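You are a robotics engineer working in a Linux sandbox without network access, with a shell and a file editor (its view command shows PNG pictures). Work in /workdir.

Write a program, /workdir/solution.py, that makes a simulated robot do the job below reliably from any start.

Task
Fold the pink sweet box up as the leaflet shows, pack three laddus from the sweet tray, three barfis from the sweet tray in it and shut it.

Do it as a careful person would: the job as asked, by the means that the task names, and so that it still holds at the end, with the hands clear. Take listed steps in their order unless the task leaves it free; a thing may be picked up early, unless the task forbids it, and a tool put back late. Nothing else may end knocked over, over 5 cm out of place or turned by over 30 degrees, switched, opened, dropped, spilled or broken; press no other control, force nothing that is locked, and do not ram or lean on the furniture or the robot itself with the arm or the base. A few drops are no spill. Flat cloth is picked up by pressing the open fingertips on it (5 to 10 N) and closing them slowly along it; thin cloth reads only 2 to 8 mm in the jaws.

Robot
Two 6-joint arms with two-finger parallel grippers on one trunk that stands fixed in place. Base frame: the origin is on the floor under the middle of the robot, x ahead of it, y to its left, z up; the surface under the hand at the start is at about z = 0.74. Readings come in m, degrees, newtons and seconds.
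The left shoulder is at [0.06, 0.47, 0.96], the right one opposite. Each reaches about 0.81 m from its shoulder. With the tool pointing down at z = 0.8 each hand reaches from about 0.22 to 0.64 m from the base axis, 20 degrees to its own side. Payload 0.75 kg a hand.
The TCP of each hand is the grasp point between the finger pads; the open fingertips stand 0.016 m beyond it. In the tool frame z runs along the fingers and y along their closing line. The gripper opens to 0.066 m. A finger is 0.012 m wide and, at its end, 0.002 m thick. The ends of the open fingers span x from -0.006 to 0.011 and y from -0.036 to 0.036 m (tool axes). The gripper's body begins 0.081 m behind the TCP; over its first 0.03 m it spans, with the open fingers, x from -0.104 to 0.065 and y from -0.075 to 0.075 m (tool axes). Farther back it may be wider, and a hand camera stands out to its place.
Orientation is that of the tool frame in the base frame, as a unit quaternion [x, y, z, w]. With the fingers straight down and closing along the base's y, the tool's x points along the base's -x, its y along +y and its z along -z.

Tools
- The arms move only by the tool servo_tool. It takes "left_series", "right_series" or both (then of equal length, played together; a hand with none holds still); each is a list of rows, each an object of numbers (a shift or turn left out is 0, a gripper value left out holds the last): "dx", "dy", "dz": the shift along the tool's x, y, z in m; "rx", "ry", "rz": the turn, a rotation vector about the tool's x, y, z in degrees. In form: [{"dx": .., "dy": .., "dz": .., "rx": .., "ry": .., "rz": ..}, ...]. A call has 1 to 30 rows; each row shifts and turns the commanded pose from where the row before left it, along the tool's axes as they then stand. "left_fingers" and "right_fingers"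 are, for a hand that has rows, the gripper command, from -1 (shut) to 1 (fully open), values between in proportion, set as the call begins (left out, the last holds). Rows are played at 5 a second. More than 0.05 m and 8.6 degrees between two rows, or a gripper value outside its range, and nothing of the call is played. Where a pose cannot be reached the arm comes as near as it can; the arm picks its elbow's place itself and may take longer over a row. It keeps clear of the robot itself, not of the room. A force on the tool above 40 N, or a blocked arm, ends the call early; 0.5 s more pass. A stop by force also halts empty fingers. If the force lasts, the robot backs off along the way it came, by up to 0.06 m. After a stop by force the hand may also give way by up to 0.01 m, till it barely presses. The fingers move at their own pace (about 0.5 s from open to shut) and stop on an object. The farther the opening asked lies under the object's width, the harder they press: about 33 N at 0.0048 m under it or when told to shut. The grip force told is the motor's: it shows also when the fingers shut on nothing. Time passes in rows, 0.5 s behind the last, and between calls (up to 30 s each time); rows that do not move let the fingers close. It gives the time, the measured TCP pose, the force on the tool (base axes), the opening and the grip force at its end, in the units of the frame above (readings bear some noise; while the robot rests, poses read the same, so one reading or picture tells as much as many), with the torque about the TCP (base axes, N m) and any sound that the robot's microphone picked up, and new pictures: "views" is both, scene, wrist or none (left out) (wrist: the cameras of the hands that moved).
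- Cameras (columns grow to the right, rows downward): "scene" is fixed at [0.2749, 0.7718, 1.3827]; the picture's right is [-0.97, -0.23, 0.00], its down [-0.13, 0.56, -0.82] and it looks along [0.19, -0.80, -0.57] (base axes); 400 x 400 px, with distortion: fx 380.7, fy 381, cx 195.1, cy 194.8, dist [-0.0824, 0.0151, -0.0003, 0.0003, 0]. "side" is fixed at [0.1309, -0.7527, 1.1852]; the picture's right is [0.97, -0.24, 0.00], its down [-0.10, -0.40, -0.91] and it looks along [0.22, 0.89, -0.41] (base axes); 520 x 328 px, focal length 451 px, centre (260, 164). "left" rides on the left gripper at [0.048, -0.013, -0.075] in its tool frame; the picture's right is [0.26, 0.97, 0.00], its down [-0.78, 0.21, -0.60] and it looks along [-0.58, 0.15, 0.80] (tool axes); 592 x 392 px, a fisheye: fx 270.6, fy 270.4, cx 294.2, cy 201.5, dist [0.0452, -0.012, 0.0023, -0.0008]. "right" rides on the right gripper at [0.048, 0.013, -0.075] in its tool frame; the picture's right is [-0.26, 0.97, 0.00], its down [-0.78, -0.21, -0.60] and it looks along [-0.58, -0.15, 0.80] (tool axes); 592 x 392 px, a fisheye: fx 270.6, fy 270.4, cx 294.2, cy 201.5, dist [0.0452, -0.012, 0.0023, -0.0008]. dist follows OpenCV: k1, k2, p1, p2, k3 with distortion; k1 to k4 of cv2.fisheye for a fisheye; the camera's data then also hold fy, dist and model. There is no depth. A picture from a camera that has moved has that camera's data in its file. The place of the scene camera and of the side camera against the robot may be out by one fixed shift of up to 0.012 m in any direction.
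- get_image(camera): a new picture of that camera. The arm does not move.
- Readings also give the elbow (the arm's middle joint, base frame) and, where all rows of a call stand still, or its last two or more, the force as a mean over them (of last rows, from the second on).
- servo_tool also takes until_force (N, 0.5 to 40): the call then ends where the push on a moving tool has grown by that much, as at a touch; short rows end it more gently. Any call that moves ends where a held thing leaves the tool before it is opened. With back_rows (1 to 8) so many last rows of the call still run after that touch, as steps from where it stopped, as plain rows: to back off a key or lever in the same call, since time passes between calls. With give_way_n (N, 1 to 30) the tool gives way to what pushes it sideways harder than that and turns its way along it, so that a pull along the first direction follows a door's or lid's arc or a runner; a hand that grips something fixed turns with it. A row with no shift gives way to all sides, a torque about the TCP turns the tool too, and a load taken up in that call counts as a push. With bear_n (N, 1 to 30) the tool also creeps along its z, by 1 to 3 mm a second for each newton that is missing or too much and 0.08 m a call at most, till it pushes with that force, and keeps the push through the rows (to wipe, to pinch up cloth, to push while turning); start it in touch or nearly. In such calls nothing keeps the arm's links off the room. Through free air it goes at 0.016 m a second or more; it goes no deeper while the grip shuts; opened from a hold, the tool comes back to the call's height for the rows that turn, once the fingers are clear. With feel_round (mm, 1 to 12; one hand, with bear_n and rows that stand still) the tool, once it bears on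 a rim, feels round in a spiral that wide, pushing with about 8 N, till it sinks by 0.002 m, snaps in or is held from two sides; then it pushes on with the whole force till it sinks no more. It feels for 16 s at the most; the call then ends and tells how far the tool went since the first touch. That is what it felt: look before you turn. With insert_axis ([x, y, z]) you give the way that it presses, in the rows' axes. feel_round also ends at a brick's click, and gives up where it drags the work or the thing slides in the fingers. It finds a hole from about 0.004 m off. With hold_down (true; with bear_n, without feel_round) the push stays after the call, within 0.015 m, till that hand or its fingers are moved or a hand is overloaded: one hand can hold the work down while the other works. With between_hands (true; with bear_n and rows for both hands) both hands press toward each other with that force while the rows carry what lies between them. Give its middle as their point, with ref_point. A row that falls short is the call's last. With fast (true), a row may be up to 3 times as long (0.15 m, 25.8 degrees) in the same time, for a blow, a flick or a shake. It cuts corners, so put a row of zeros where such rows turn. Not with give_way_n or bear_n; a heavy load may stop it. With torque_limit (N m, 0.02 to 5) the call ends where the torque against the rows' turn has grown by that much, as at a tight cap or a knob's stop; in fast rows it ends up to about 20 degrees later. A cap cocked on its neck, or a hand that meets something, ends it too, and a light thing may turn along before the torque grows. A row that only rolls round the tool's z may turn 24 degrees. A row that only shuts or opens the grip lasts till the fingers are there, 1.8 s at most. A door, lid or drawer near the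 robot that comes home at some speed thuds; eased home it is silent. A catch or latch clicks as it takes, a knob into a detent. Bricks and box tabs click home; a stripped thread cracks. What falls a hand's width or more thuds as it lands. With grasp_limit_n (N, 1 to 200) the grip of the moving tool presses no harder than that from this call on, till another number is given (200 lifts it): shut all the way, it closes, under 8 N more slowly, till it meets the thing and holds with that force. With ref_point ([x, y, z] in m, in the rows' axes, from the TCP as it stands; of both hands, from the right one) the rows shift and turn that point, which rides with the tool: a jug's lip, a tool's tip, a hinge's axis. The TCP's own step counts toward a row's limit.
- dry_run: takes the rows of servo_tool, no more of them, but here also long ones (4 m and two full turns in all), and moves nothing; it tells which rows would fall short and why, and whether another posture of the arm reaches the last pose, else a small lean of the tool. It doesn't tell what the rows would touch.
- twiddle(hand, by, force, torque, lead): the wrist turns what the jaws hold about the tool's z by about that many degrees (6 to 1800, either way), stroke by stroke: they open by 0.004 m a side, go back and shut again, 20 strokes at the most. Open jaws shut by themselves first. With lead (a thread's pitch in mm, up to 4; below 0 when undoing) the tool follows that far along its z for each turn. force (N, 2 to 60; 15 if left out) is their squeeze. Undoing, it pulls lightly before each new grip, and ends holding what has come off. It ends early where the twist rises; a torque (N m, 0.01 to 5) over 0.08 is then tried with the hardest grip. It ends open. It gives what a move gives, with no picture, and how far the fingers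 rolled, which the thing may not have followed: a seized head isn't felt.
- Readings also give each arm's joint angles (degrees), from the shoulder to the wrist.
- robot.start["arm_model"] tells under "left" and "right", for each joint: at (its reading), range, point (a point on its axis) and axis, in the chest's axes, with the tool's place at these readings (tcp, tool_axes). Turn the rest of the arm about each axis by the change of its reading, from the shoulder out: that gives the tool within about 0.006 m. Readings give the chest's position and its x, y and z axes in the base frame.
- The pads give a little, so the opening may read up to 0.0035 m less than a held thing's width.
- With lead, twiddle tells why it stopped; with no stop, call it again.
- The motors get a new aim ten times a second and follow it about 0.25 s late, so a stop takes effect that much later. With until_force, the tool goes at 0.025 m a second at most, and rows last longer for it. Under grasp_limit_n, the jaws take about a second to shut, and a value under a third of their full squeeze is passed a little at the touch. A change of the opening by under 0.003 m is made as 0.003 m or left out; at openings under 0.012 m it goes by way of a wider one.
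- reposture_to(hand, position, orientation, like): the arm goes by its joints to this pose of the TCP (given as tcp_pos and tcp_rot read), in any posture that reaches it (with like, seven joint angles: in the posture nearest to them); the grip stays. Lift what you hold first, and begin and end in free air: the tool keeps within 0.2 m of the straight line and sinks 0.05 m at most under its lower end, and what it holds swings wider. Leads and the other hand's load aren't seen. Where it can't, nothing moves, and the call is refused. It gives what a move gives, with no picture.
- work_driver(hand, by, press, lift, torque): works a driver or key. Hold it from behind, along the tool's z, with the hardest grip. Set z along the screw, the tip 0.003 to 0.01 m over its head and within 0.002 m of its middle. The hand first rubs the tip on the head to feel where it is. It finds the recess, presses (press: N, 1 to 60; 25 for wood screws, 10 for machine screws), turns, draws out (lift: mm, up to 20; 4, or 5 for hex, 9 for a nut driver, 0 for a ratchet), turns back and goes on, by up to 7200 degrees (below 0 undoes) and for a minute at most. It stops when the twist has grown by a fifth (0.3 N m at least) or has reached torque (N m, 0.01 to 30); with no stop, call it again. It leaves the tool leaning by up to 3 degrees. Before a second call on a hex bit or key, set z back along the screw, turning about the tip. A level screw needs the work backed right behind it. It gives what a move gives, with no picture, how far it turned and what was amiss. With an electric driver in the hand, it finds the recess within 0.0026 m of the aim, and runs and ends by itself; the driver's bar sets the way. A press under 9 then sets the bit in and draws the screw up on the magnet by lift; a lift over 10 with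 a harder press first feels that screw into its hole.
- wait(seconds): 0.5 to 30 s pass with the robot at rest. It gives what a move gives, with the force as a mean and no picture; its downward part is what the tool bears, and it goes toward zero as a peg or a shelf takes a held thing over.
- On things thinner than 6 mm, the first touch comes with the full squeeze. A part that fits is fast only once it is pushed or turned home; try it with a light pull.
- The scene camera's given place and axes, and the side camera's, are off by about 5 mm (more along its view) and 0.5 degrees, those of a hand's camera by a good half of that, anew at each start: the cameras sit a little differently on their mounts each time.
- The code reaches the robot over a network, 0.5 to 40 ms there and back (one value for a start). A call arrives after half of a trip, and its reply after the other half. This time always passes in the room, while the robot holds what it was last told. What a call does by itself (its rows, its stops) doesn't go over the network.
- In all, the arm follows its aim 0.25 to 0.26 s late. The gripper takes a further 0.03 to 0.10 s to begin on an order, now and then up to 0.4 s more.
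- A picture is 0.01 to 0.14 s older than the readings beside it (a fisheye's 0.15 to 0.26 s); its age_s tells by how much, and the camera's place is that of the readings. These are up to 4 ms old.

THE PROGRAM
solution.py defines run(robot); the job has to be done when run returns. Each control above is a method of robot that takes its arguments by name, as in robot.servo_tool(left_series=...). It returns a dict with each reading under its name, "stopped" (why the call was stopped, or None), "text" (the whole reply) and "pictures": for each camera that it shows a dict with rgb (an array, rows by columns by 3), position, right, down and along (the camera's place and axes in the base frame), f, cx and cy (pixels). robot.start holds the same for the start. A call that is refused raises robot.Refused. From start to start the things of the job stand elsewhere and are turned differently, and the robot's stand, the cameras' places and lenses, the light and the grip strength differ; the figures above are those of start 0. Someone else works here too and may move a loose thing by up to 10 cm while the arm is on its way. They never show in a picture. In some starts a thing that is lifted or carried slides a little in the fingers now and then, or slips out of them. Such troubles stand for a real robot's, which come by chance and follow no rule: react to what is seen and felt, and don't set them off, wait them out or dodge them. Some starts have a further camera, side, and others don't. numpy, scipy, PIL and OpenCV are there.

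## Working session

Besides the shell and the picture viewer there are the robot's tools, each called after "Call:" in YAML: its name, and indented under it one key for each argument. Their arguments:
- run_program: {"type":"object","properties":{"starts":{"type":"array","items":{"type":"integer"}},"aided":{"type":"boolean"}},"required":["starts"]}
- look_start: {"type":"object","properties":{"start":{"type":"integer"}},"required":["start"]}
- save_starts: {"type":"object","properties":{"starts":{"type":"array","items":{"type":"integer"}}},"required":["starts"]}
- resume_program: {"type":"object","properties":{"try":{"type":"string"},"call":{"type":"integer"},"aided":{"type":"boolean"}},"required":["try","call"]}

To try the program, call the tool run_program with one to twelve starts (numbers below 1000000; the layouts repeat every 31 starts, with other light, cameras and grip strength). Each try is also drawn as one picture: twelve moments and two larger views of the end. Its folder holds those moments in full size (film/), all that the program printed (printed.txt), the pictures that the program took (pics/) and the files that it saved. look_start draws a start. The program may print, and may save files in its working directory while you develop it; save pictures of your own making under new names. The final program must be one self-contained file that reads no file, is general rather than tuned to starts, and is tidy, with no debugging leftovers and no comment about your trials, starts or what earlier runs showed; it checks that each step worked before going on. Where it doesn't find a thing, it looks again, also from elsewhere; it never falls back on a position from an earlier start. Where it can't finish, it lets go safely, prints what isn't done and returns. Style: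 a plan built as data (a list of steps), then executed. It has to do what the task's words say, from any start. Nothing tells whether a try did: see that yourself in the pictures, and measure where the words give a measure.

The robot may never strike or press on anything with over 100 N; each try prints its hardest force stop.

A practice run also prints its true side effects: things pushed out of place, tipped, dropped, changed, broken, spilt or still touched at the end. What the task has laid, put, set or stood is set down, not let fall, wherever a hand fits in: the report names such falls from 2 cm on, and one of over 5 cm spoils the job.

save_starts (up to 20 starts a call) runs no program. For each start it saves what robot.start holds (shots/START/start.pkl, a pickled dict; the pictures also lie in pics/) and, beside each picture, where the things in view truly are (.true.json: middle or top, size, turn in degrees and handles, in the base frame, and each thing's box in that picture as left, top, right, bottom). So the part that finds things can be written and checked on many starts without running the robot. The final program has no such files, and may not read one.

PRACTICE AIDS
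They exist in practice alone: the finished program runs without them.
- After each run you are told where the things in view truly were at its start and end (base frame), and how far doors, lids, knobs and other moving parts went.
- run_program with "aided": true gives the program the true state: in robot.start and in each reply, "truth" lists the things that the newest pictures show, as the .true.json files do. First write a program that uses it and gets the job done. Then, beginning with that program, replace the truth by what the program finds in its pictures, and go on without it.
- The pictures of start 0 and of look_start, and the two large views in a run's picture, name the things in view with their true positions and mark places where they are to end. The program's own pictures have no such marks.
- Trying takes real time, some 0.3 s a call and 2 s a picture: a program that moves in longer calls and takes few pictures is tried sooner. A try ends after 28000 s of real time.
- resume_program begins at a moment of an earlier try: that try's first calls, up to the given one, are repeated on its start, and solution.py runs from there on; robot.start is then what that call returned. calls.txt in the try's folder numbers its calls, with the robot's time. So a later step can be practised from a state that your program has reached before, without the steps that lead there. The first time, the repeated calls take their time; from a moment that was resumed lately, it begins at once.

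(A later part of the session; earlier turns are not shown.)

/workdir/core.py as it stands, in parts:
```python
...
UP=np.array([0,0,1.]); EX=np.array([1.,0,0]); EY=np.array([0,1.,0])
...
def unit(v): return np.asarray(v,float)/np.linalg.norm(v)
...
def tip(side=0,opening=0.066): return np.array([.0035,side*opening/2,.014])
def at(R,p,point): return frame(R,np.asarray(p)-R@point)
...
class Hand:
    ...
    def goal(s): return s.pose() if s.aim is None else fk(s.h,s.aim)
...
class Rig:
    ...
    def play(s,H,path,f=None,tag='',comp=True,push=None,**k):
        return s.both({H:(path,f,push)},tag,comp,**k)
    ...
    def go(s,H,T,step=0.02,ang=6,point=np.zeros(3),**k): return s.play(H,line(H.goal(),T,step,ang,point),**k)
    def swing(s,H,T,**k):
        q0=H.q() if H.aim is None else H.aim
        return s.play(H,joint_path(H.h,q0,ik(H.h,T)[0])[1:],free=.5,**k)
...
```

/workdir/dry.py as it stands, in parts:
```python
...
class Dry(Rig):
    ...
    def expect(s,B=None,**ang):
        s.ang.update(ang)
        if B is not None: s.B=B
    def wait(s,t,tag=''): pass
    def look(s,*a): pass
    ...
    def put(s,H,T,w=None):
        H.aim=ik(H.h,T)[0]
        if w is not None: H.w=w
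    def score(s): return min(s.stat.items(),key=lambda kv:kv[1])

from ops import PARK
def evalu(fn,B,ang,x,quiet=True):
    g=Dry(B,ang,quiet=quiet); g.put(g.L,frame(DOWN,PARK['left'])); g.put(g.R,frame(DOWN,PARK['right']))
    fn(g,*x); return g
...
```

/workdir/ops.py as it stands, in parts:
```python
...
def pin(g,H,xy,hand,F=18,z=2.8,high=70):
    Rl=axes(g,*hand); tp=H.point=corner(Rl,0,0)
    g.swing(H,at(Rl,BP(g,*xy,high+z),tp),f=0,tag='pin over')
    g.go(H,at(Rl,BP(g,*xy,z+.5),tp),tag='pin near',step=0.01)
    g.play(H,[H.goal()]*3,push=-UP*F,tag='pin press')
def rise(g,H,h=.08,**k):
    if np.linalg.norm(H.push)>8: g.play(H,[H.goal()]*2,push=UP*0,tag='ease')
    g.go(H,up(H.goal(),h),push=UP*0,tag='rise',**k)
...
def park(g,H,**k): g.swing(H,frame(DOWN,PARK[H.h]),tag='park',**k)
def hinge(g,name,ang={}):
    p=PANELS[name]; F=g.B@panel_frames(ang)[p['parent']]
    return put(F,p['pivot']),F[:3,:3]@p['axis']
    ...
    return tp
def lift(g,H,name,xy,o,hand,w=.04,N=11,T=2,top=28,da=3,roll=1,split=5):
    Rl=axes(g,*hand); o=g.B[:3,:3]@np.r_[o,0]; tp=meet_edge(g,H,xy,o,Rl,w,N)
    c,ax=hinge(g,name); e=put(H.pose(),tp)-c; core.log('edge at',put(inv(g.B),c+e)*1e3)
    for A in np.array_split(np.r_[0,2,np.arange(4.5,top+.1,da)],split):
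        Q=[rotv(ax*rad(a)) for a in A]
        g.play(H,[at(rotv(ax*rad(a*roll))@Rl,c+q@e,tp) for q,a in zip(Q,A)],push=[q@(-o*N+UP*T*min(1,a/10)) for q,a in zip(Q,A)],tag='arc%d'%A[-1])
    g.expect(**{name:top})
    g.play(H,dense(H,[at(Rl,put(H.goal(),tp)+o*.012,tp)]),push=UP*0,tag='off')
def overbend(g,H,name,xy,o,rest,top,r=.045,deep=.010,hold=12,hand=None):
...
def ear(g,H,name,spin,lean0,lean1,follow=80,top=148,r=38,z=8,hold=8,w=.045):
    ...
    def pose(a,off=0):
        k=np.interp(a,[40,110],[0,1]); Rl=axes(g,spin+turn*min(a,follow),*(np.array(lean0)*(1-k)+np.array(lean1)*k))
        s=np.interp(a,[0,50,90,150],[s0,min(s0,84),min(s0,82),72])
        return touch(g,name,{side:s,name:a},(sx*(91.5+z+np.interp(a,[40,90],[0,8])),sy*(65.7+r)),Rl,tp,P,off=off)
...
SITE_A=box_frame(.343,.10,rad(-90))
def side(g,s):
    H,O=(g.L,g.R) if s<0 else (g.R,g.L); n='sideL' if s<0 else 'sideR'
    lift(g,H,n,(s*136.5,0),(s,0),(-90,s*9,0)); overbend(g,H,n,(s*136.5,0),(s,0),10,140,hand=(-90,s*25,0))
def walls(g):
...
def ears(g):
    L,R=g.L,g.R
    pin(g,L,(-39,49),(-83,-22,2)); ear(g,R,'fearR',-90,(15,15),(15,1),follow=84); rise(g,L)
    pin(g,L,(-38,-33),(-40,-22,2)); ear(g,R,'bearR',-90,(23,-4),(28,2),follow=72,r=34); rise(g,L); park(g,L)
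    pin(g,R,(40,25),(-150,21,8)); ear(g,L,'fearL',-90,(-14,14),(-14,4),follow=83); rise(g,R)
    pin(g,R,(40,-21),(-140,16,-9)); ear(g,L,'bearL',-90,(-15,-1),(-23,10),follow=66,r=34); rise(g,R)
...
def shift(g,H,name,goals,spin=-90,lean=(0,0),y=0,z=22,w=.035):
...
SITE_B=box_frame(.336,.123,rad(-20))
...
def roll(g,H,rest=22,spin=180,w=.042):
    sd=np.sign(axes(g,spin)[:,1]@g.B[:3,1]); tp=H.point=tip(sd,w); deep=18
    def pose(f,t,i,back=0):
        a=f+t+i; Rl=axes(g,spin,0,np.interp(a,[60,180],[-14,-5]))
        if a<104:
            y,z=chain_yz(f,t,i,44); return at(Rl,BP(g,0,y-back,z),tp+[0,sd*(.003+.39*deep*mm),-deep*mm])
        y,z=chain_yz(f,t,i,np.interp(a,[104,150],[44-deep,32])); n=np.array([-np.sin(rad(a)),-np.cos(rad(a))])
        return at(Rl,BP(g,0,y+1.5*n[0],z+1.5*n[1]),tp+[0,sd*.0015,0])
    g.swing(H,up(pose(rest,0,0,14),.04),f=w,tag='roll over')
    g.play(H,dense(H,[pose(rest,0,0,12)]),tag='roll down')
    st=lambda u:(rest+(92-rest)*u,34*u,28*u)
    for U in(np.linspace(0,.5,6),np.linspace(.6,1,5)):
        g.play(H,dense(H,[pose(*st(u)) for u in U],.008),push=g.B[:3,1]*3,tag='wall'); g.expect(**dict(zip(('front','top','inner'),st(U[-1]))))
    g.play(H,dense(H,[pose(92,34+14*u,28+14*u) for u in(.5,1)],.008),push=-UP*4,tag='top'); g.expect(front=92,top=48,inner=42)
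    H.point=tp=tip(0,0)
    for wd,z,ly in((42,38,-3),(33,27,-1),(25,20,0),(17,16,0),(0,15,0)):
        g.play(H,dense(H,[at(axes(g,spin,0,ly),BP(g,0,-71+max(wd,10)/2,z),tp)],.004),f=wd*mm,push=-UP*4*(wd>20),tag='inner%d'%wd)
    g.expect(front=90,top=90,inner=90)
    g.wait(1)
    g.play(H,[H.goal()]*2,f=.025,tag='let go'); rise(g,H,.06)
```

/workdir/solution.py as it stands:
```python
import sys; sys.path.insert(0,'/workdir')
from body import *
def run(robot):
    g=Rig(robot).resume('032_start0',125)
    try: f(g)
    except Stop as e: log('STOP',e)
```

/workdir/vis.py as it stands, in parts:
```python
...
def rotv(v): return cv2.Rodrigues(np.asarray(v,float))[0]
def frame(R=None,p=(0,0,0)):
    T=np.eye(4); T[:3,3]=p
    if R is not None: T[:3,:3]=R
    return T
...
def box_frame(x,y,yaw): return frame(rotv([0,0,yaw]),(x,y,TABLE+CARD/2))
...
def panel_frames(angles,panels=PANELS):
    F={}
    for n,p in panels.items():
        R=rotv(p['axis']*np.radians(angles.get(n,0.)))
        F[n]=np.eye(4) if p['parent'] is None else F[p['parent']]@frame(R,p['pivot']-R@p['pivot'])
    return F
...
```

```bash
cd /workdir
cat > body.py <<'E'
from ops import *
def f(g):
    L,R=g.L,g.R
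    pin(g,L,(0,0),(180,0,25),F=22)
    lift(g,R,'front',(0,-165),(0,-1),(180,0,-12),N=8,T=2,top=56,da=2.5,roll=.4,split=8)
    rise(g,R,.03); g.look('scene')
E
cat > d2.py <<'E'
from dry import *
from body import *
A=dict(sideL=80,sideR=80,fearL=85,fearR=85,bearL=80,bearR=80)
evalu(f,SITE_B,A,[],quiet=False)
E
OMP_NUM_THREADS=1 python d2.py; sed -i "s/'032_start0',125/'032_start0',122/" solution.py
```

```text
   r arc49 {'arms': 13}
   r arc54 {'arms': 5}
   r off {'arms': 18}
```

Call:
resume_program:
  try: "032_start0"
  call: 122
  aided: true

```text
start 0: the program ran to its end; ended at 274 s after 14 calls; force stops 0; side effects: sweet box is still touched; picture: runs/034_start0/film.png
truly, at the start (base frame, m): pink sweet box middle [0.381, 0.105, 0.741], turned -58.0 degrees; laddu middle [0.314, -0.228, 0.76], turned -97.0 degrees; pink sweet box inside top [0.383, 0.106, 0.743], turned -58.0 degrees; laddu middle [0.464, -0.22, 0.76], turned -177.0 degrees; laddu middle [0.389, -0.224, 0.76], turned -137.0 degrees; barfi middle [0.46, -0.144, 0.754], turned 89.0 degrees; barfi middle [0.385, -0.148, 0.754], turned 94.0 degrees; barfi middle [0.31, -0.152, 0.754], turned 99.0 degrees; sweet tray middle [0.387, -0.186, 0.747], turned 93.0 degrees; pink sweet box front wall middle [0.304, 0.056, 0.741], turned to -0.0 degrees (shut 90.0, open 0.0); pink sweet box wall top middle [0.282, 0.043, 0.741], turned to -0.0 degrees (shut 90.0, open 0.0); pink sweet box inner wall middle [0.26, 0.029, 0.741], turned to 0.0 degrees (shut 90.0, open 0.0); pink sweet box left front ear middle [0.241, 0.152, 0.741], turned to -0.0 degrees (shut 90.0, open 0.0); pink sweet box left side middle [0.321, 0.202, 0.741], turned to 0.0 degrees (shut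 90.0, open 0.0); pink sweet box right front ear middle [0.362, -0.041, 0.741], turned to -0.0 degrees (shut 90.0, open 0.0); pink sweet box right side middle [0.442, 0.008, 0.741], turned to 0.0 degrees (shut 90.0, open 0.0)
truly, at the end (base frame, m): pink sweet box middle [0.339, 0.12, 0.741], turned -21.0 degrees; laddu middle [0.314, -0.228, 0.76], turned -97.0 degrees; pink sweet box inside top [0.34, 0.122, 0.743], turned -21.0 degrees; laddu middle [0.464, -0.22, 0.76], turned -177.0 degrees; laddu middle [0.389, -0.224, 0.76], turned -137.0 degrees; barfi middle [0.46, -0.144, 0.754], turned 89.0 degrees; barfi middle [0.385, -0.148, 0.754], turned 94.0 degrees; barfi middle [0.31, -0.152, 0.754], turned 99.0 degrees; pink sweet box back wall middle [0.371, 0.206, 0.741], turned to 0.0 degrees (shut 90.0, open 0.0); pink sweet box front wall middle [0.307, 0.035, 0.742], turned to 0.8 degrees (shut 90.0, open 0.0); pink sweet box wall top middle [0.298, 0.01, 0.742], turned to -0.0 degrees (shut 90.0, open 0.0); pink sweet box right side middle [0.428, 0.087, 0.764], turned to 82.2 degrees (shut 90.0, open 0.0); pink sweet box right back ear middle [0.429, 0.161, 0.767], turned to 80.9 degrees (shut 90.0, open 0.0); pink sweet box right front ear middle [0.377, 0.031, 0.768], turned to 80.0 degrees (shut 90.0, open 0.0); pink sweet box inner wall middle [0.289, -0.014, 0.743], turned to 0.2 degrees (shut 90.0, open 0.0); pink sweet box left front ear middle [0.253, 0.08, 0.767], turned to 85.4 degrees (shut 90.0, open 0.0)
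truly, parts that move: pink sweet box front wall turns from 90 (shut) to 0 (open) degrees: -0 at the start, -0 to 15.2 on the way, 0.8 at the end; pink sweet box wall top turns from 90 (shut) to 0 (open) degrees: -0 at the start, -0 to 13 on the way, -0 at the end; pink sweet box inner wall turns from 90 (shut) to 0 (open) degrees: 0 at the start, 0 to 11.6 on the way, 0.2 at the end; pink sweet box left front ear turns from 90 (shut) to 0 (open) degrees: -0 at the start, -9.6 to 145.3 on the way, 85.4 at the end; pink sweet box left side turns from 90 (shut) to 0 (open) degrees: 0 at the start, 0 to 139 on the way, 82.7 at the end; pink sweet box right front ear turns from 90 (shut) to 0 (open) degrees: -0 at the start, -7 to 136.2 on the way, 80 at the end; pink sweet box right side turns from 90 (shut) to 0 (open) degrees: 0 at the start, 0 to 137.8 on the way, 82.2 at the end; pink sweet box back wall turns from 90 (shut) to 0 (open) degrees: 0 at the start, -0.2 to 0.1 on the way, 0 at the end
```

```bash
cd /workdir && ./lg 130
```

```text
resumed 122 252.5 252.5 [ 0.3 -0.2  0.3  0.2  0.1 -0.2]
126 r over e-1.6,-1.4,-1.6|0.4 F-2,-2,1 o40.0 0.0 339,120,-21  
128 r meet e1.7,2.3,1.3|0.5 F-5,-10,6 o41.4 4.2 339,120,-21  
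129 r arc4 e-0.1,-0.0,-0.9|0.2 F-6,-11,1 o41.4 4.0 339,120,-21 top=1 front=3 
130 r arc12 e0.2,0.3,0.1|0.3 F-6,-10,2 o41.4 4.1 339,120,-21 inner=5 top=6 front=7 
131 r arc19 e0.3,0.6,-0.3|0.6 F-5,-10,1 o41.1 3.2 339,120,-21 inner=8 top=10 front=10 
132 r arc27 e0.9,1.4,0.2|0.6 F-4,-9,2 o41.1 3.2 339,120,-21 inner=12 top=13 front=15 
133 r arc34 e2.0,5.3,2.2|1.4 F-2,-3,0 o40.0 0.1 339,120,-21 top=-0 inner=0 front=1 
134 r arc42 e1.6,3.8,1.1|1.2 F-3,-4,0 o40.0 0.0 339,120,-21  
135 r arc49 e1.1,2.3,-0.6|1.2 F-2,-4,-1 o40.0 0.1 339,120,-21  
136 r arc54 e2.0,1.9,-1.3|0.7 F-3,-5,0 o40.0 0.2 339,120,-21  
STOP front did not follow
```

```bash
cd /workdir
cat >> ops.py <<'E'
def pinch(g,H,name,xy,flip=1,w=.035,tilt=0,high=.06):
    """take the panel at the blank point xy from above"""
    F=g.B@panel_frames(g.ang)[name]; p=put(F,[xy[0]*mm,xy[1]*mm,0]); y=F[:3,2]*flip
    z=unit(-UP+y*(y@UP)); Rl=np.c_[np.cross(y,z),y,z]@ry(rad(tilt)); tp=H.point=tip(0,0)
    g.swing(H,at(Rl,p-z*high,tp),f=w,tag='grip over')
    g.go(H,at(Rl,p,tp),step=.012,tag='grip down')
    g.play(H,[H.goal()]*3,f=0,tag='grip')
    return inv(g.B)@H.goal()
def tip_over(g,H,K,name,top,hold=8,F=6):
    c,ax=hinge(g,name); A=np.arange(0,top+.1,top/10); T=lambda a:frame(rotv(-ax*rad(a)),c-rotv(-ax*rad(a))@c)@g.B@K
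    H.point=put(inv(T(0)),c+ax*((T(0)[:3,3]-c)@ax))
    g.play(H,[T(a) for a in A],push=[-UP*F*min(1,a/8) for a in A],tag='tip'); g.expect(**{name:top})
    g.wait(hold)
    g.play(H,[T(a) for a in A[::-1]],push=UP*0,tag='tip back'); g.expect(**{name:top*.5})
def let_go(g,H,w=.025):
    g.play(H,[H.goal()]*2,f=w,tag='let go'); rise(g,H,.06)
E
cat > body.py <<'E'
from ops import *
def f(g):
    L,R=g.L,g.R
    park(g,L)
    K=pinch(g,R,'fearR',(112,-92),flip=FL)
    tip_over(g,R,K,'front',42)
    let_go(g,R); park(g,R); g.look('scene')
FL=1
E
cat > d2.py <<'E'
from dry import *
import body
A=dict(sideL=82,sideR=82,fearL=85,fearR=80,bearL=80,bearR=80)
for body.FL in(1,-1):
  print(body.FL); evalu(body.f,box_frame(.339,.12,rad(-21)),A,[],quiet=False)
E
OMP_NUM_THREADS=1 python d2.py
```

```text
1Traceback (most recent call last):
  File "/workdir/d2.py", line 5, in <module>
    print(body.FL); evalu(body.f,box_frame(.339,.12,rad(-21)),A,[],quiet=False)
                                                    ^^^
NameError: name 'rad' is not defined
```

```bash
cd /workdir && sed -i 's/^from ops import PARK/from ops import */' dry.py && OMP_NUM_THREADS=1 python d2.py
```

```text
1
   r tip {'jump': -8, 'q5': 6}
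   r tip back {'jump': -8, 'q5': 6, 'box': 13}
-1
   r tip {'jump': -290, 'q6': -2, 'q5': 6}
   r tip back {'jump': -290, 'q6': -2, 'q5': 6}
```

```bash
cd /workdir && cat > d2.py <<'E'
from dry import *
def f(g,tilt,top):
    K=pinch(g,g.R,'fearR',(112,-92),flip=1,tilt=tilt); tip_over(g,g.R,K,'front',top)
A=dict(sideL=82,sideR=82,fearL=85,fearR=80,bearL=80,bearR=80)
for t in(-25,-15,-8,8,15,25):
  g=evalu(f,box_frame(.339,.12,rad(-21)),A,[t,44]); print(t,{k:round(v) for k,v in g.stat.items() if v<10})
E
OMP_NUM_THREADS=1 python d2.py
```

```text
-25 {'jump': -319, 'q6': -6, 'q5': 7, 'table': -15, 'box': -12}
-15 {'jump': -292, 'q2': 10, 'q6': 10, 'q5': -6, 'table': -6, 'box': -13}
-8 {'jump': -148, 'q2': 8, 'q4': -4, 'q5': -12, 'table': -1, 'box': -11}
8 {'jump': 1, 'q2': -2, 'q5': 7, 'q3': -6, 'table': 7, 'box': 0}
15 {'jump': -5, 'q2': -10, 'q3': -14, 'table': 0, 'box': 1}
25 {'jump': -4, 'q2': -11, 'q3': -14, 'table': -18, 'box': 1}
```

```bash
cd /workdir && cat > d2.py <<'E'
from dry import *
def f(g,h,s,flip,tilt,top):
    H=getattr(g,h); K=pinch(g,H,'fear'+'LR'[s>0],(s*112,-92),flip=flip,tilt=tilt); tip_over(g,H,K,'front',top)
A=dict(sideL=82,sideR=82,fearL=83,fearR=83,bearL=80,bearR=80)
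for B in(SITE_B,box_frame(.35,.11,rad(-50)),SITE_A):
 for h in'LR':
  for s in(-1,1):
   for flip in(1,-1):
    r=[(evalu(f,B,A,[h,s,flip,t,42]),t) for t in(-20,-10,0,10,20)]; g,t=max(r,key=lambda a:a[0].score()[1])
    if g.score()[1]>-12: print(B[:2,3]*1e3,h,s,flip,t,{k:round(v) for k,v in g.stat.items() if v<10})
E
OMP_NUM_THREADS=1 python d2.py
```

```text
[350. 110.] L 1 1 0 {'q2': -1, 'box': -2}
```

```bash
cd /workdir && sed -i 's/    if g.score()\[1\]>-12: print/    print/' d2.py && OMP_NUM_THREADS=1 python d2.py
```

```text
[336. 123.] L -1 1 -20 {'plat': -12, 'table': 7, 'box': 7}
[336. 123.] L -1 -1 0 {'q2': 8, 'plat': -12, 'box': -2}
[336. 123.] L 1 1 -20 {'q2': -8, 'q3': 3, 'table': -2, 'box': -13}
[336. 123.] L 1 -1 20 {'q2': -5, 'q3': 8, 'plat': -12, 'table': -10, 'box': -13}
[336. 123.] R -1 1 10 {'jump': -10, 'q2': 9, 'q5': -3, 'plat': -12, 'table': 1, 'box': -8}
[336. 123.] R -1 -1 10 {'jump': -7, 'q2': 5, 'q5': 0, 'plat': -12, 'box': 1}
[336. 123.] R 1 1 0 {'jump': -14, 'q2': 2, 'q5': -3, 'q3': 4, 'box': -2}
[336. 123.] R 1 -1 20 {'jump': -5, 'q2': 9, 'q5': 1, 'plat': -12, 'table': -10, 'box': -13}
[350. 110.] L -1 1 -20 {'jump': 7, 'q5': -1, 'plat': -12, 'table': 7, 'box': 7}
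[350. 110.] L -1 -1 0 {'q6': -7, 'plat': -12, 'box': -2}
[350. 110.] L 1 1 0 {'q2': -1, 'box': -2}
[350. 110.] L 1 -1 0 {'q2': 1, 'q6': 3, 'plat': -12, 'table': 9, 'box': 1}
[350. 110.] R -1 1 20 {'jump': -231, 'q2': 9, 'q5': -11, 'plat': -12, 'table': -10, 'box': -13}
[350. 110.] R -1 -1 -10 {'jump': -1, 'q2': 1, 'q5': 2, 'q3': 2, 'plat': -12, 'table': 5, 'box': -13}
[350. 110.] R 1 1 20 {'jump': -15, 'q5': -5, 'table': 3, 'box': 2}
[350. 110.] R 1 -1 0 {'jump': -2, 'q5': 2, 'plat': -12, 'table': 9, 'box': 1}
[343. 100.] L -1 1 -10 {'jump': 1, 'q5': 1, 'plat': -12, 'box': 7}
[343. 100.] L -1 -1 20 {'jump': -232, 'q6': 9, 'q5': -14, 'plat': -12, 'table': 3, 'box': 2}
[343. 100.] L 1 1 0 {'plat': -12, 'box': -2}
[343. 100.] L 1 -1 20 {'jump': -321, 'q6': -10, 'q5': 1, 'plat': -12, 'table': -10, 'box': -13}
[343. 100.] R -1 1 20 {'jump': -333, 'q2': -1, 'q6': -12, 'q3': 0, 'plat': -12, 'table': -10, 'box': -13}
[343. 100.] R -1 -1 -20 {'q2': -6, 'q3': -14, 'arms': 2, 'plat': -12, 'table': -2, 'box': -13}
[343. 100.] R 1 1 20 {'jump': -326, 'q6': -8, 'q5': 8, 'plat': -12, 'table': 3, 'box': 2}
[343. 100.] R 1 -1 -20 {'jump': 10, 'q5': 9, 'plat': -12, 'table': 7, 'box': 7}
```

```bash
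cd /workdir && cat > body.py <<'E'
from ops import *
def f(g):
    L,R=g.L,g.R
    park(g,L)
    K=pinch(g,R,'fearR',(112,-92))
    tip_over(g,R,K,'front',32)
    let_go(g,R); park(g,R); g.look('scene')
    pin(g,g.L,(0,54),(180,0,33))
    roll(g,g.R,rest=g.ang['front']); rise(g,g.L); park(g,g.L); park(g,g.R); g.look('scene'); g.look('side')
E
python - <<'E'
s=open('/workdir/ops.py').read()
s=s.replace("for U in(np.linspace(0,.5,6),np.linspace(.6,1,5)):","for U in np.array_split(np.linspace(0,1,13),5):").replace("tag='wall'); g.expect(**dict(zip(('front','top','inner'),st(U[-1]))))","tag='wall'); g.expect(front=st(U[-1])[0])")
open('/workdir/ops.py','w').write(s)
E
cat > d2.py <<'E'
from dry import *
from body import *
A=dict(sideL=80,sideR=80,fearL=85,fearR=85,bearL=80,bearR=80)
evalu(f,SITE_B,A,[],quiet=False)
E
OMP_NUM_THREADS=1 python d2.py
```

```text
(no output)
```

Call:
resume_program:
  try: "032_start0"
  call: 122
  aided: true

```text
start 0: the program ran to its end; ended at 289 s after 17 calls; force stops 1, the hardest at 42 N; side effects: sweet box is still touched; picture: runs/035_start0/film.png
truly, at the start (base frame, m): pink sweet box middle [0.381, 0.105, 0.741], turned -58.0 degrees; laddu middle [0.314, -0.228, 0.76], turned -97.0 degrees; pink sweet box inside top [0.383, 0.106, 0.743], turned -58.0 degrees; laddu middle [0.464, -0.22, 0.76], turned -177.0 degrees; laddu middle [0.389, -0.224, 0.76], turned -137.0 degrees; barfi middle [0.46, -0.144, 0.754], turned 89.0 degrees; barfi middle [0.385, -0.148, 0.754], turned 94.0 degrees; barfi middle [0.31, -0.152, 0.754], turned 99.0 degrees; sweet tray middle [0.387, -0.186, 0.747], turned 93.0 degrees; pink sweet box front wall middle [0.304, 0.056, 0.741], turned to -0.0 degrees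 (shut 90.0, open 0.0); pink sweet box wall top middle [0.282, 0.043, 0.741], turned to -0.0 degrees (shut 90.0, open 0.0); pink sweet box inner wall middle [0.26, 0.029, 0.741], turned to 0.0 degrees (shut 90.0, open 0.0); pink sweet box left front ear middle [0.241, 0.152, 0.741], turned to -0.0 degrees (shut 90.0, open 0.0); pink sweet box left side middle [0.321, 0.202, 0.741], turned to 0.0 degrees (shut 90.0, open 0.0); pink sweet box right front ear middle [0.362, -0.041, 0.741], turned to -0.0 degrees (shut 90.0, open 0.0); pink sweet box right side middle [0.442, 0.008, 0.741], turned to 0.0 degrees (shut 90.0, open 0.0)
truly, at the end (base frame, m): pink sweet box middle [0.346, 0.115, 0.741], turned -25.0 degrees; laddu middle [0.314, -0.228, 0.76], turned -97.0 degrees; pink sweet box inside top [0.347, 0.117, 0.743], turned -25.0 degrees; laddu middle [0.464, -0.22, 0.76], turned -177.0 degrees; laddu middle [0.389, -0.224, 0.76], turned -137.0 degrees; barfi middle [0.46, -0.144, 0.754], turned 89.0 degrees; barfi middle [0.385, -0.148, 0.754], turned 94.0 degrees; barfi middle [0.31, -0.152, 0.754], turned 99.0 degrees; pink sweet box back wall middle [0.385, 0.198, 0.741], turned to -0.0 degrees (shut 90.0, open 0.0); pink sweet box inner wall middle [0.286, -0.013, 0.76], turned to 0.0 degrees (shut 90.0, open 0.0); pink sweet box right back ear middle [0.439, 0.149, 0.767], turned to 80.8 degrees (shut 90.0, open 0.0); pink sweet box left back ear middle [0.312, 0.207, 0.767], turned to 81.1 degrees (shut 90.0, open 0.0); pink sweet box wall top middle [0.297, 0.01, 0.754], turned to 0.2 degrees (shut 90.0, open 0.0); pink sweet box right side middle [0.432, 0.075, 0.764], turned to 82.2 degrees (shut 90.0, open 0.0); pink sweet box front wall middle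 [0.307, 0.032, 0.747], turned to 14.6 degrees (shut 90.0, open 0.0); pink sweet box lid middle [0.421, 0.277, 0.741], turned to 0.0 degrees (shut 90.0, open 0.0)
truly, parts that move: pink sweet box front wall turns from 90 (shut) to 0 (open) degrees: -0 at the start, -0 to 30.6 on the way, 14.6 at the end; pink sweet box wall top turns from 90 (shut) to 0 (open) degrees: -0 at the start, -0 to 0.2 on the way, 0.2 at the end; pink sweet box inner wall turns from 90 (shut) to 0 (open) degrees: 0 at the start, 0 to 0 on the way, 0 at the end; pink sweet box left front ear turns from 90 (shut) to 0 (open) degrees: -0 at the start, -0 to 85.4 on the way, 85 at the end; pink sweet box left side turns from 90 (shut) to 0 (open) degrees: 0 at the start, 0 to 82.7 on the way, 82.7 at the end; pink sweet box right front ear turns from 90 (shut) to 0 (open) degrees: -0 at the start, -0 to 80.5 on the way, 76.3 at the end; pink sweet box right side turns from 90 (shut) to 0 (open) degrees: 0 at the start, 0 to 82.8 on the way, 82.2 at the end; pink sweet box right back ear turns from 90 (shut) to 0 (open) degrees: 80.9 at the start, 80.8 to 80.9 on the way, 80.8 at the end
```

```bash
cd /workdir && ./lg 150
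```

```text
resumed 122 252.5 252.5 [ 0.3 -0.2  0.3  0.2  0.1 -0.2]
124 r grip over e-1.3,-0.3,0.9|0.3 F-4,-4,-0 o35.2 0.0 339,120,-21  
126 r grip e0.3,-0.2,0.4|0.2 F-1,-1,4 o1.9 32.7 339,120,-21  
127 r tip e0.6,0.3,0.8|0.9 F-0,1,5 o1.9 33.0 337,112,776,-21,tilt30 fearR=79 front=30 
128 wait 8 337,111,777,-21,tilt31 front=31
129 r tip back e1.8,-0.4,0.8|0.4 F-2,-4,1 o1.9 32.7 346,115,-25 fearR=76 front=15 
130 r let go e1.5,-1.1,-0.5|0.3 F-2,-2,0 o24.8 0.0 346,115,-25  
133    look scene 346,115,-25  | front=15 sideL=83 fearL=85 bearL=81 sideR=82 fearR=76 bearR=81
137 r roll over e-0.4,-2.2,-3.7|0.6 F1,1,1 o41.8 0.0 346,115,-25  
139 r wall e-6.8,-17.7,-20.7|0.4 F2,3,2 o41.4 0.1 346,115,-25  {'stopped': 'stopped in row 3 (right hand): the force on the tool passed its limit at 4
STOP stopped in row 3 (right hand): the force on the tool passed its limit at 42 N (the readings are from after the stop); the commanded pose is now t
139 r wall e-6.8,-17.7,-20.7|0.4 F2,3,2 o41.4 0.1 346,115,741,-25  {'stopped': 'stopped in row 3 (right hand): the force on the tool passed its limit at 42 N (the readings are from after the stop); the commanded pose is 
STOP stopped in row 3 (right hand): the force on the tool passed its limit at 42 N (the readings are from after the stop); the commanded pose is now the measured one
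```

```bash
cd /workdir
python - <<'E'
s=open('/workdir/ops.py').read()
s=s.replace("np.interp(a,[60,180],[-14,-5]))","np.interp(a,[15,45,180],[-4,-12,-5]))").replace("deep=18","deep=15")
open('/workdir/ops.py','w').write(s)
E
cat > body.py <<'E'
from ops import *
def f(g):
    L,R=g.L,g.R
    roll(g,g.R,rest=g.ang['front']); rise(g,g.L); park(g,g.L); park(g,g.R); g.look('scene'); g.look('side')
E
sed -i "s/'032_start0',122/'035_start0',136/" solution.py
```

```text
(no output)
```

Call:
resume_program:
  try: "035_start0"
  call: 136
  aided: true

```text
start 0: the program ran to its end; ended at 314 s after 22 calls; force stops 0; side effects: none; picture: runs/036_start0/film.png
truly, at the start (base frame, m): pink sweet box middle [0.381, 0.105, 0.741], turned -58.0 degrees; laddu middle [0.314, -0.228, 0.76], turned -97.0 degrees; pink sweet box inside top [0.383, 0.106, 0.743], turned -58.0 degrees; laddu middle [0.464, -0.22, 0.76], turned -177.0 degrees; laddu middle [0.389, -0.224, 0.76], turned -137.0 degrees; barfi middle [0.46, -0.144, 0.754], turned 89.0 degrees; barfi middle [0.385, -0.148, 0.754], turned 94.0 degrees; barfi middle [0.31, -0.152, 0.754], turned 99.0 degrees; sweet tray middle [0.387, -0.186, 0.747], turned 93.0 degrees; pink sweet box front wall middle [0.304, 0.056, 0.741], turned to -0.0 degrees (shut 90.0, open 0.0); pink sweet box wall top middle [0.282, 0.043, 0.741], turned to -0.0 degrees (shut 90.0, open 0.0); pink sweet box inner wall middle [0.26, 0.029, 0.741], turned to 0.0 degrees (shut 90.0, open 0.0); pink sweet box left front ear middle [0.241, 0.152, 0.741], turned to -0.0 degrees (shut 90.0, open 0.0); pink sweet box left side middle [0.321, 0.202, 0.741], turned to 0.0 degrees (shut 90.0, open 0.0); pink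 sweet box right front ear middle [0.362, -0.041, 0.741], turned to -0.0 degrees (shut 90.0, open 0.0); pink sweet box right side middle [0.442, 0.008, 0.741], turned to 0.0 degrees (shut 90.0, open 0.0)
truly, at the end (base frame, m): pink sweet box middle [0.347, 0.117, 0.742], turned -25.0 degrees; laddu middle [0.314, -0.228, 0.76], turned -97.0 degrees; pink sweet box inside top [0.348, 0.119, 0.743], turned -25.0 degrees; laddu middle [0.464, -0.22, 0.76], turned -177.0 degrees; laddu middle [0.389, -0.224, 0.76], turned -137.0 degrees; barfi middle [0.46, -0.144, 0.754], turned 89.0 degrees; barfi middle [0.385, -0.148, 0.754], turned 94.0 degrees; barfi middle [0.31, -0.152, 0.754], turned 99.0 degrees; pink sweet box left lid wing middle [0.33, 0.325, 0.742], turned to 0.1 degrees (shut 90.0, open 0.0); sweet tray middle [0.387, -0.186, 0.747], turned 93.0 degrees; pink sweet box left back ear middle [0.314, 0.209, 0.767], turned to 81.1 degrees (shut 90.0, open 0.0); pink sweet box lid middle [0.422, 0.278, 0.742], turned to -0.0 degrees (shut 90.0, open 0.0); pink sweet box lid flap middle [0.457, 0.353, 0.742], turned to 0.0 degrees (shut 90.0, open 0.0); pink sweet box back wall middle [0.386, 0.2, 0.742], turned to 0.0 degrees (shut 90.0, open 0.0); pink sweet box left side middle [0.262, 0.157, 0.764], turned to 82.9 degrees (shut 90.0, open 0.0); pink sweet box right back ear middle [0.44, 0.151, 0.767], turned to 80.8 degrees (shut 90.0, open 0.0)
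truly, parts that move: pink sweet box front wall turns from 90 (shut) to 0 (open) degrees: -0 at the start, -0 to 92 on the way, 51.4 at the end; pink sweet box wall top turns from 90 (shut) to 0 (open) degrees: -0 at the start, -0 to 42.9 on the way, 20.8 at the end; pink sweet box inner wall turns from 90 (shut) to 0 (open) degrees: 0 at the start, 0 to 123.5 on the way, 64.3 at the end; pink sweet box left front ear turns from 90 (shut) to 0 (open) degrees: -0 at the start, -0 to 103.5 on the way, 85.7 at the end; pink sweet box left side turns from 90 (shut) to 0 (open) degrees: 0 at the start, 0 to 82.9 on the way, 82.9 at the end; pink sweet box right front ear turns from 90 (shut) to 0 (open) degrees: -0 at the start, -0 to 98.5 on the way, 81.1 at the end; pink sweet box right side turns from 90 (shut) to 0 (open) degrees: 0 at the start, 0 to 82.8 on the way, 82.2 at the end; pink sweet box right back ear turns from 90 (shut) to 0 (open) degrees: 80.9 at the start, 80.8 to 80.9 on the way, 80.8 at the end
```

```bash
cd /workdir && ./lg 170
```

```text
resumed 136 284.2 284.2 [ 0.1 -0.1  0.2 -0.1  0.  -0.2]
137 r roll over e-0.1,-2.1,-2.1|0.3 F-1,-2,0 o41.8 0.1 346,115,-25  
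139 r wall e0.7,-2.3,-1.9|0.5 F-1,-3,0 o41.1 0.1 346,115,-25 inner=2 top=3 front=21 
140 r wall e1.7,-0.7,1.9|0.4 F-4,-7,4 o41.1 0.1 346,116,-25 inner=15 top=30 front=31 
141 r wall e2.8,0.6,3.3|1.0 F-3,-5,2 o41.4 0.0 346,116,-25 inner=12 top=41 front=59 fearR=81 
142 r wall e2.7,1.0,4.6|0.9 F-3,-5,2 o41.8 0.1 346,116,-25 inner=9 top=36 front=80 fearR=87 fearL=88 
143 r wall e1.8,-0.8,4.9|0.6 F-4,-9,2 o41.1 0.1 346,116,-25 inner=14 top=38 front=92 fearR=98 fearL=104 
144 r top e1.8,-0.5,3.0|0.7 F-2,-3,5 o42.2 0.4 346,116,-25 inner=44 top=42 front=91 fearR=97 fearL=96 
145 r inner42 e1.9,-0.5,5.2|0.3 F-3,-6,8 o41.4 0.1 346,116,-25 inner=64 top=40 fearR=96 
146 r inner33 e2.4,0.5,9.4|0.8 F-2,-3,10 o32.9 1.7 347,116,-25 top=37 inner=83 fearR=93 fearL=93 
147 r inner25 e1.8,1.4,13.6|0.8 F-2,-4,15 o26.3 5.9 347,117,-25 top=34 inner=98 fearR=92 fearL=92 
148 r inner17 e2.0,1.6,17.9|0.9 F-3,-4,13 o20.0 17.8 347,117,-25 top=35 inner=108 fearR=92 fearL=92 
149 r inner0 e2.8,2.6,18.7|1.4 F-2,-5,12 o15.2 25.7 347,117,-25 top=39 inner=114 
150 wait 1 347,117,-25 top=43 inner=124 fearR=90 fearL=90
151 r let go e3.7,4.3,18.5|1.9 F1,2,4 o24.8 0.2 347,117,-25 top=33 inner=106 front=87 fearR=89 fearL=89 
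157    look scene 347,117,-25  | front=51 top=21 inner=64 sideL=83 fearL=86 bearL=81 sideR=82 fearR=81 bearR=81
158    look side 347,117,-25  | front=51 top=21 inner=64 sideL=83 fearL=86 bearL=81 sideR=82 fearR=81 bearR=81
```

```bash
cd /workdir && ls runs/036_start0/film runs/036_start0/pics && cat mont.py zoom.py | head -40
```

```text
runs/036_start0/film:
00_252s.png
01_252s.png
02_272s.png
03_272s.png
04_286s.png
05_286s.png
06_302s.png
07_302s.png
08_314s.png
09_314s.png
10_314s.png
11_314s.png

runs/036_start0/pics:
192_scene.json
192_scene.png
193_side.json
193_side.png
import sys,cv2,numpy as np
def mont(files,cols,out,w=592,rot=True):
    ims=[]
    for f in files:
        im=cv2.imread(f)
        if rot and ('_left' in f or '_right' in f): im=cv2.rotate(im,cv2.ROTATE_180)
        h=int(w*392/592)
        s=min(w/im.shape[1],h/im.shape[0]); im=cv2.resize(im,None,fx=s,fy=s,interpolation=cv2.INTER_AREA if s<1 else cv2.INTER_CUBIC)
        c=np.zeros((h,w,3),np.uint8); c[:im.shape[0],:im.shape[1]]=im[:h,:w]
        cv2.putText(c,f.split('/')[-1][:-4],(3,14),0,0.5,(0,255,255),1); ims.append(c)
    while len(ims)%cols: ims.append(np.zeros_like(ims[0]))
    cv2.imwrite(out,np.vstack([np.hstack(ims[i:i+cols]) for i in range(0,len(ims),cols)]))
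if __name__=='__main__': mont(sys.argv[3:],int(sys.argv[1]),'v/m.png',int(sys.argv[2]))
import sys,cv2,numpy as np
# zoom.py cols u v halfw halfh scale files
cols,u,v,a,b,k=map(int,sys.argv[1:7]); ims=[]
for f in sys.argv[7:]:
    im=cv2.imread(f)[v-b:v+b,u-a:u+a]; im=np.uint8(255*(im/255)**0.7)
    im=cv2.rotate(cv2.resize(im,None,fx=k,fy=k,interpolation=cv2.INTER_CUBIC),cv2.ROTATE_180); cv2.putText(im,f.split('/')[-1][:3],(3,14),0,0.5,(0,255,255),1); ims.append(im)
while len(ims)%cols: ims.append(ims[0]*0)
cv2.imwrite('v/m.png',np.vstack([np.hstack(ims[i:i+cols]) for i in range(0,len(ims),cols)]))
```

View /workdir/runs/036_start0/film.png

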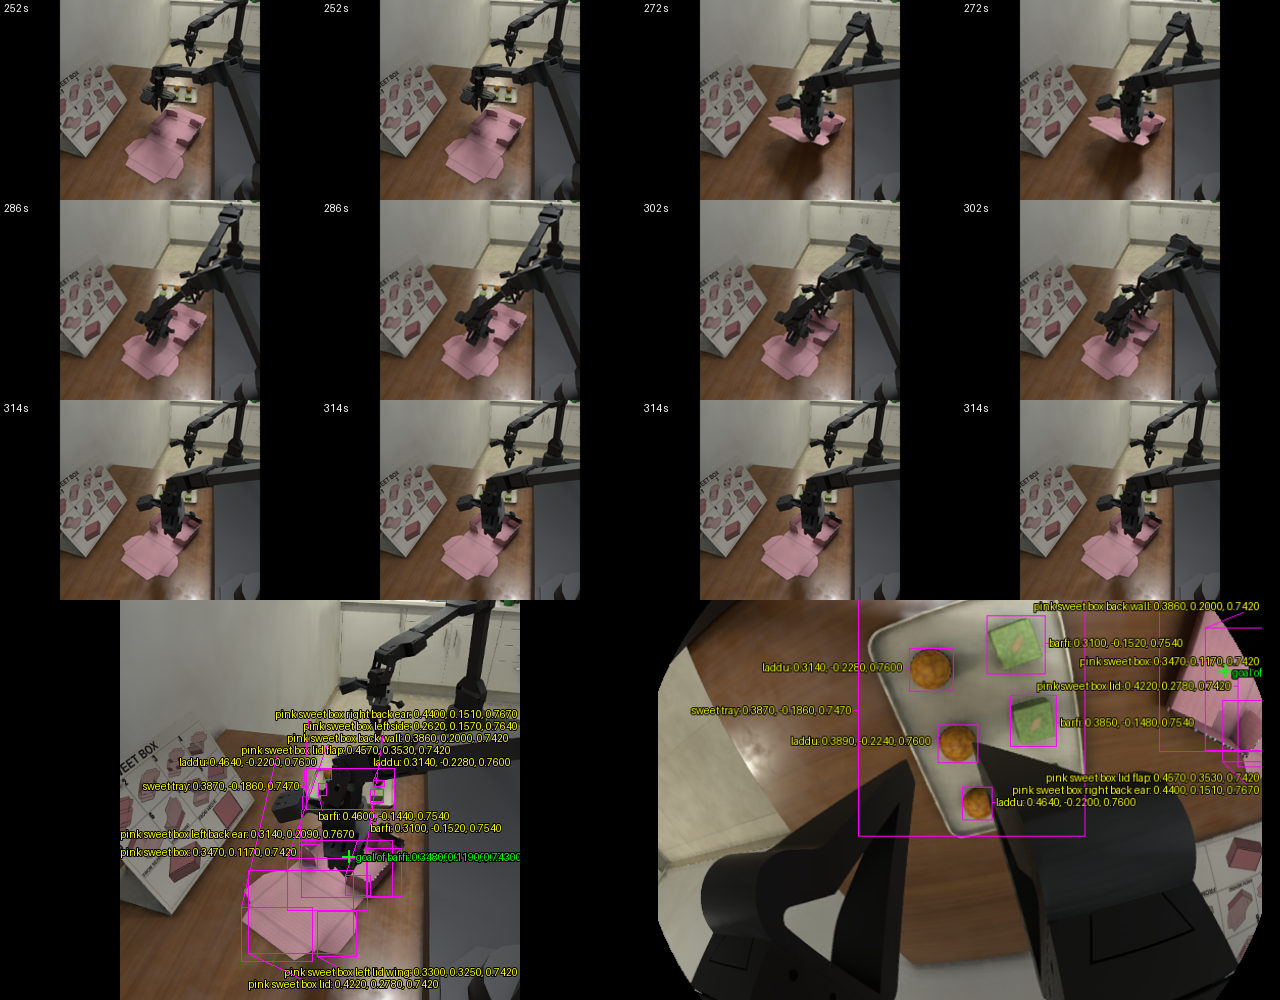

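```bash
cd /workdir && python - <<'E'
s=open('/workdir/ops.py').read()
s=s.replace("N=11,T=2,top=28,da=3,roll=1,split=5)","N=11,T=2,top=41,da=3,roll=.6,split=1)")
s=s.replace("overbend(g,H,n,(s*136.5,0),(s,0),10,140,hand=(-90,s*25,0))","overbend(g,H,n,(s*136.5,0),(s,0),16,158,hand=(-90,s*25,0))")
s=s.replace("s=np.interp(a,[0,50,90,150],[s0,min(s0,84),min(s0,82),72])","s=np.interp(a,[0,50,90,150],[s0,min(s0,88),min(s0,87),80])")
open('/workdir/ops.py','w').write(s)
E
cat > body.py <<'E'
from ops import *
def f(g):
    L,R=g.L,g.R
    side(g,-1); rise(g,R); park(g,R)
    pin(g,L,(-52,0),(-90,-26,0)); side(g,1); rise(g,L)
    ears(g); park(g,g.L); park(g,g.R); g.look('scene')
    shift(g,g.L,'sideL',[],y=0); 
    shift(g,g.L,'sideR',[box_frame(.33,.115,rad(-70)),box_frame(.335,.13,rad(-40)),SITE_B]); park(g,L); g.look('scene')
    K=pinch(g,R,'fearR',(112,-92))
    tip_over(g,R,K,'front',32)
    let_go(g,R); park(g,R); g.look('scene')
    pin(g,g.L,(0,54),(180,0,33))
    roll(g,g.R,rest=g.ang['front']); rise(g,g.L); park(g,g.L); park(g,g.R); g.look('scene'); g.look('side')
E
sed -i "s/'035_start0',136/'028_start0',14/" solution.py
```

```text
(no output)
```

Call:
resume_program:
  try: "028_start0"
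  call: 14
  aided: true

```text
start 0: the program ran to its end; ended at 80 s after 22 calls; force stops 0; side effects: sweet box is still touched; sweet box left side is still touched; picture: runs/037_start0/film.png
truly, at the start (base frame, m): pink sweet box middle [0.381, 0.105, 0.741], turned -58.0 degrees; laddu middle [0.314, -0.228, 0.76], turned -97.0 degrees; pink sweet box inside top [0.383, 0.106, 0.743], turned -58.0 degrees; laddu middle [0.464, -0.22, 0.76], turned -177.0 degrees; laddu middle [0.389, -0.224, 0.76], turned -137.0 degrees; barfi middle [0.46, -0.144, 0.754], turned 89.0 degrees; barfi middle [0.385, -0.148, 0.754], turned 94.0 degrees; barfi middle [0.31, -0.152, 0.754], turned 99.0 degrees; sweet tray middle [0.387, -0.186, 0.747], turned 93.0 degrees; pink sweet box front wall middle [0.304, 0.056, 0.741], turned to -0.0 degrees (shut 90.0, open 0.0); pink sweet box wall top middle [0.282, 0.043, 0.741], turned to -0.0 degrees (shut 90.0, open 0.0); pink sweet box inner wall middle [0.26, 0.029, 0.741], turned to 0.0 degrees (shut 90.0, open 0.0); pink sweet box left front ear middle [0.241, 0.152, 0.741], turned to -0.0 degrees (shut 90.0, open 0.0); pink sweet box left side middle [0.321, 0.202, 0.741], turned to 0.0 degrees (shut 90.0, open 0.0); pink sweet box right front ear middle [0.362, -0.041, 0.741], turned to -0.0 degrees (shut 90.0, open 0.0); pink sweet box right side middle [0.442, 0.008, 0.741], turned to 0.0 degrees (shut 90.0, open 0.0)
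truly, at the end (base frame, m): pink sweet box middle [0.343, 0.121, 0.741], turned -92.0 degrees; laddu middle [0.314, -0.228, 0.76], turned -97.0 degrees; pink sweet box inside top [0.345, 0.121, 0.743], turned -92.0 degrees; laddu middle [0.464, -0.22, 0.76], turned -177.0 degrees; laddu middle [0.389, -0.224, 0.76], turned -137.0 degrees; barfi middle [0.46, -0.144, 0.754], turned 89.0 degrees; barfi middle [0.385, -0.148, 0.754], turned 94.0 degrees; barfi middle [0.31, -0.152, 0.754], turned 99.0 degrees; pink sweet box right side middle [0.34, 0.007, 0.742], turned to 0.9 degrees (shut 90.0, open 0.0); pink sweet box left side middle [0.345, 0.202, 0.762], turned to 117.4 degrees (shut 90.0, open 0.0); pink sweet box back wall middle [0.435, 0.119, 0.742], turned to 0.0 degrees (shut 90.0, open 0.0); pink sweet box right back ear middle [0.431, 0.005, 0.742], turned to 0.2 degrees (shut 90.0, open 0.0); pink sweet box right front ear middle [0.246, 0.01, 0.742], turned to 0.1 degrees (shut 90.0, open 0.0); pink sweet box left back ear middle [0.432, 0.213, 0.768], turned to -35.5 degrees (shut 90.0, open 0.0); pink sweet box front wall middle [0.251, 0.124, 0.742], turned to 0.2 degrees (shut 90.0, open 0.0); pink sweet box left front ear middle [0.257, 0.22, 0.769], turned to -34.9 degrees (shut 90.0, open 0.0)
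truly, parts that move: pink sweet box front wall turns from 90 (shut) to 0 (open) degrees: -0 at the start, -0 to 0.2 on the way, 0.2 at the end; pink sweet box wall top turns from 90 (shut) to 0 (open) degrees: -0 at the start, -0 to -0 on the way, -0 at the end; pink sweet box inner wall turns from 90 (shut) to 0 (open) degrees: 0 at the start, 0 to 0 on the way, -0 at the end; pink sweet box left front ear turns from 90 (shut) to 0 (open) degrees: -0 at the start, -64.4 to -0 on the way, -34.9 at the end; pink sweet box left side turns from 90 (shut) to 0 (open) degrees: 0 at the start, 0 to 156.2 on the way, 117.4 at the end; pink sweet box right front ear turns from 90 (shut) to 0 (open) degrees: -0 at the start, -0 to 0.1 on the way, 0.1 at the end; pink sweet box right side turns from 90 (shut) to 0 (open) degrees: 0 at the start, 0 to 0.9 on the way, 0.9 at the end; pink sweet box back wall turns from 90 (shut) to 0 (open) degrees: 0 at the start, 0 to 0 on the way, 0 at the end
```

```bash
cd /workdir && ./lg 150 | grep -v " over e\|let go"
```

```text
resumed 14 27.6 27.6 [ 0.3  0.   0.2 -0.1  0.1  0. ]
17 l meet e-0.1,-3.5,0.5|0.6 F-2,13,8 o41.4 5.2 350,96,-87  
18 l arc40 e-0.2,0.1,-1.2|0.4 F-1,10,2 o41.4 3.8 350,96,-87 sideL=36 
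19 l off e0.7,-0.2,-0.4|0.5 F2,-2,-2 o40.0 0.1 350,95,-87 sideL=13 
21 l meet e0.2,0.7,-0.0|0.3 F-2,1,1 o40.0 0.1 350,95,-87  
22 l up e-0.6,2.1,0.3|0.1 F-2,6,1 o40.7 2.2 350,95,-87 sideL=82 
24 wait 12 350,95,-87 sideL=156 bearL=-64 fearL=-64
25 l back e-1.4,-1.6,-0.5|0.5 F2,-2,-1 o40.0 0.1 350,95,-87 sideL=93 bearL=-36 fearL=-36 
35 r meet e0.2,1.5,0.8|0.5 F-2,-16,6 o42.2 7.3 351,96,-87  
36 r arc40 e-20.7,17.6,-1.1|2.8 F-3,-6,1 o40.0 0.1 343,121,-92 sideR=1 sideL=117 
STOP sideR did not follow
```

```bash
cd /workdir
python - <<'E'
s=open('/workdir/ops.py').read()
s=s.replace("(s,0),16,158,hand","(s,0),14,140,hand").replace("[s0,min(s0,88),min(s0,87),80]","[s0,min(s0,84),min(s0,82),74]")
s=s.replace("""push=-UP*4*(wd>20),tag='inner%d'%wd)""","""push=-UP*4*(wd>20),tag='inner%d'%wd,views='both')""").replace("push=-UP*4,tag='top')","push=-UP*4,tag='top',views='both')").replace("tag='wall')","tag='wall',views='wrist')")
open('/workdir/ops.py','w').write(s)
E
cat > body.py <<'E'
from ops import *
def f(g):
    L,R=g.L,g.R
    roll(g,g.R,rest=g.ang['front']); g.look('right')
E
sed -i "s/'028_start0',14/'035_start0',136/" solution.py
```

```text
(no output)
```

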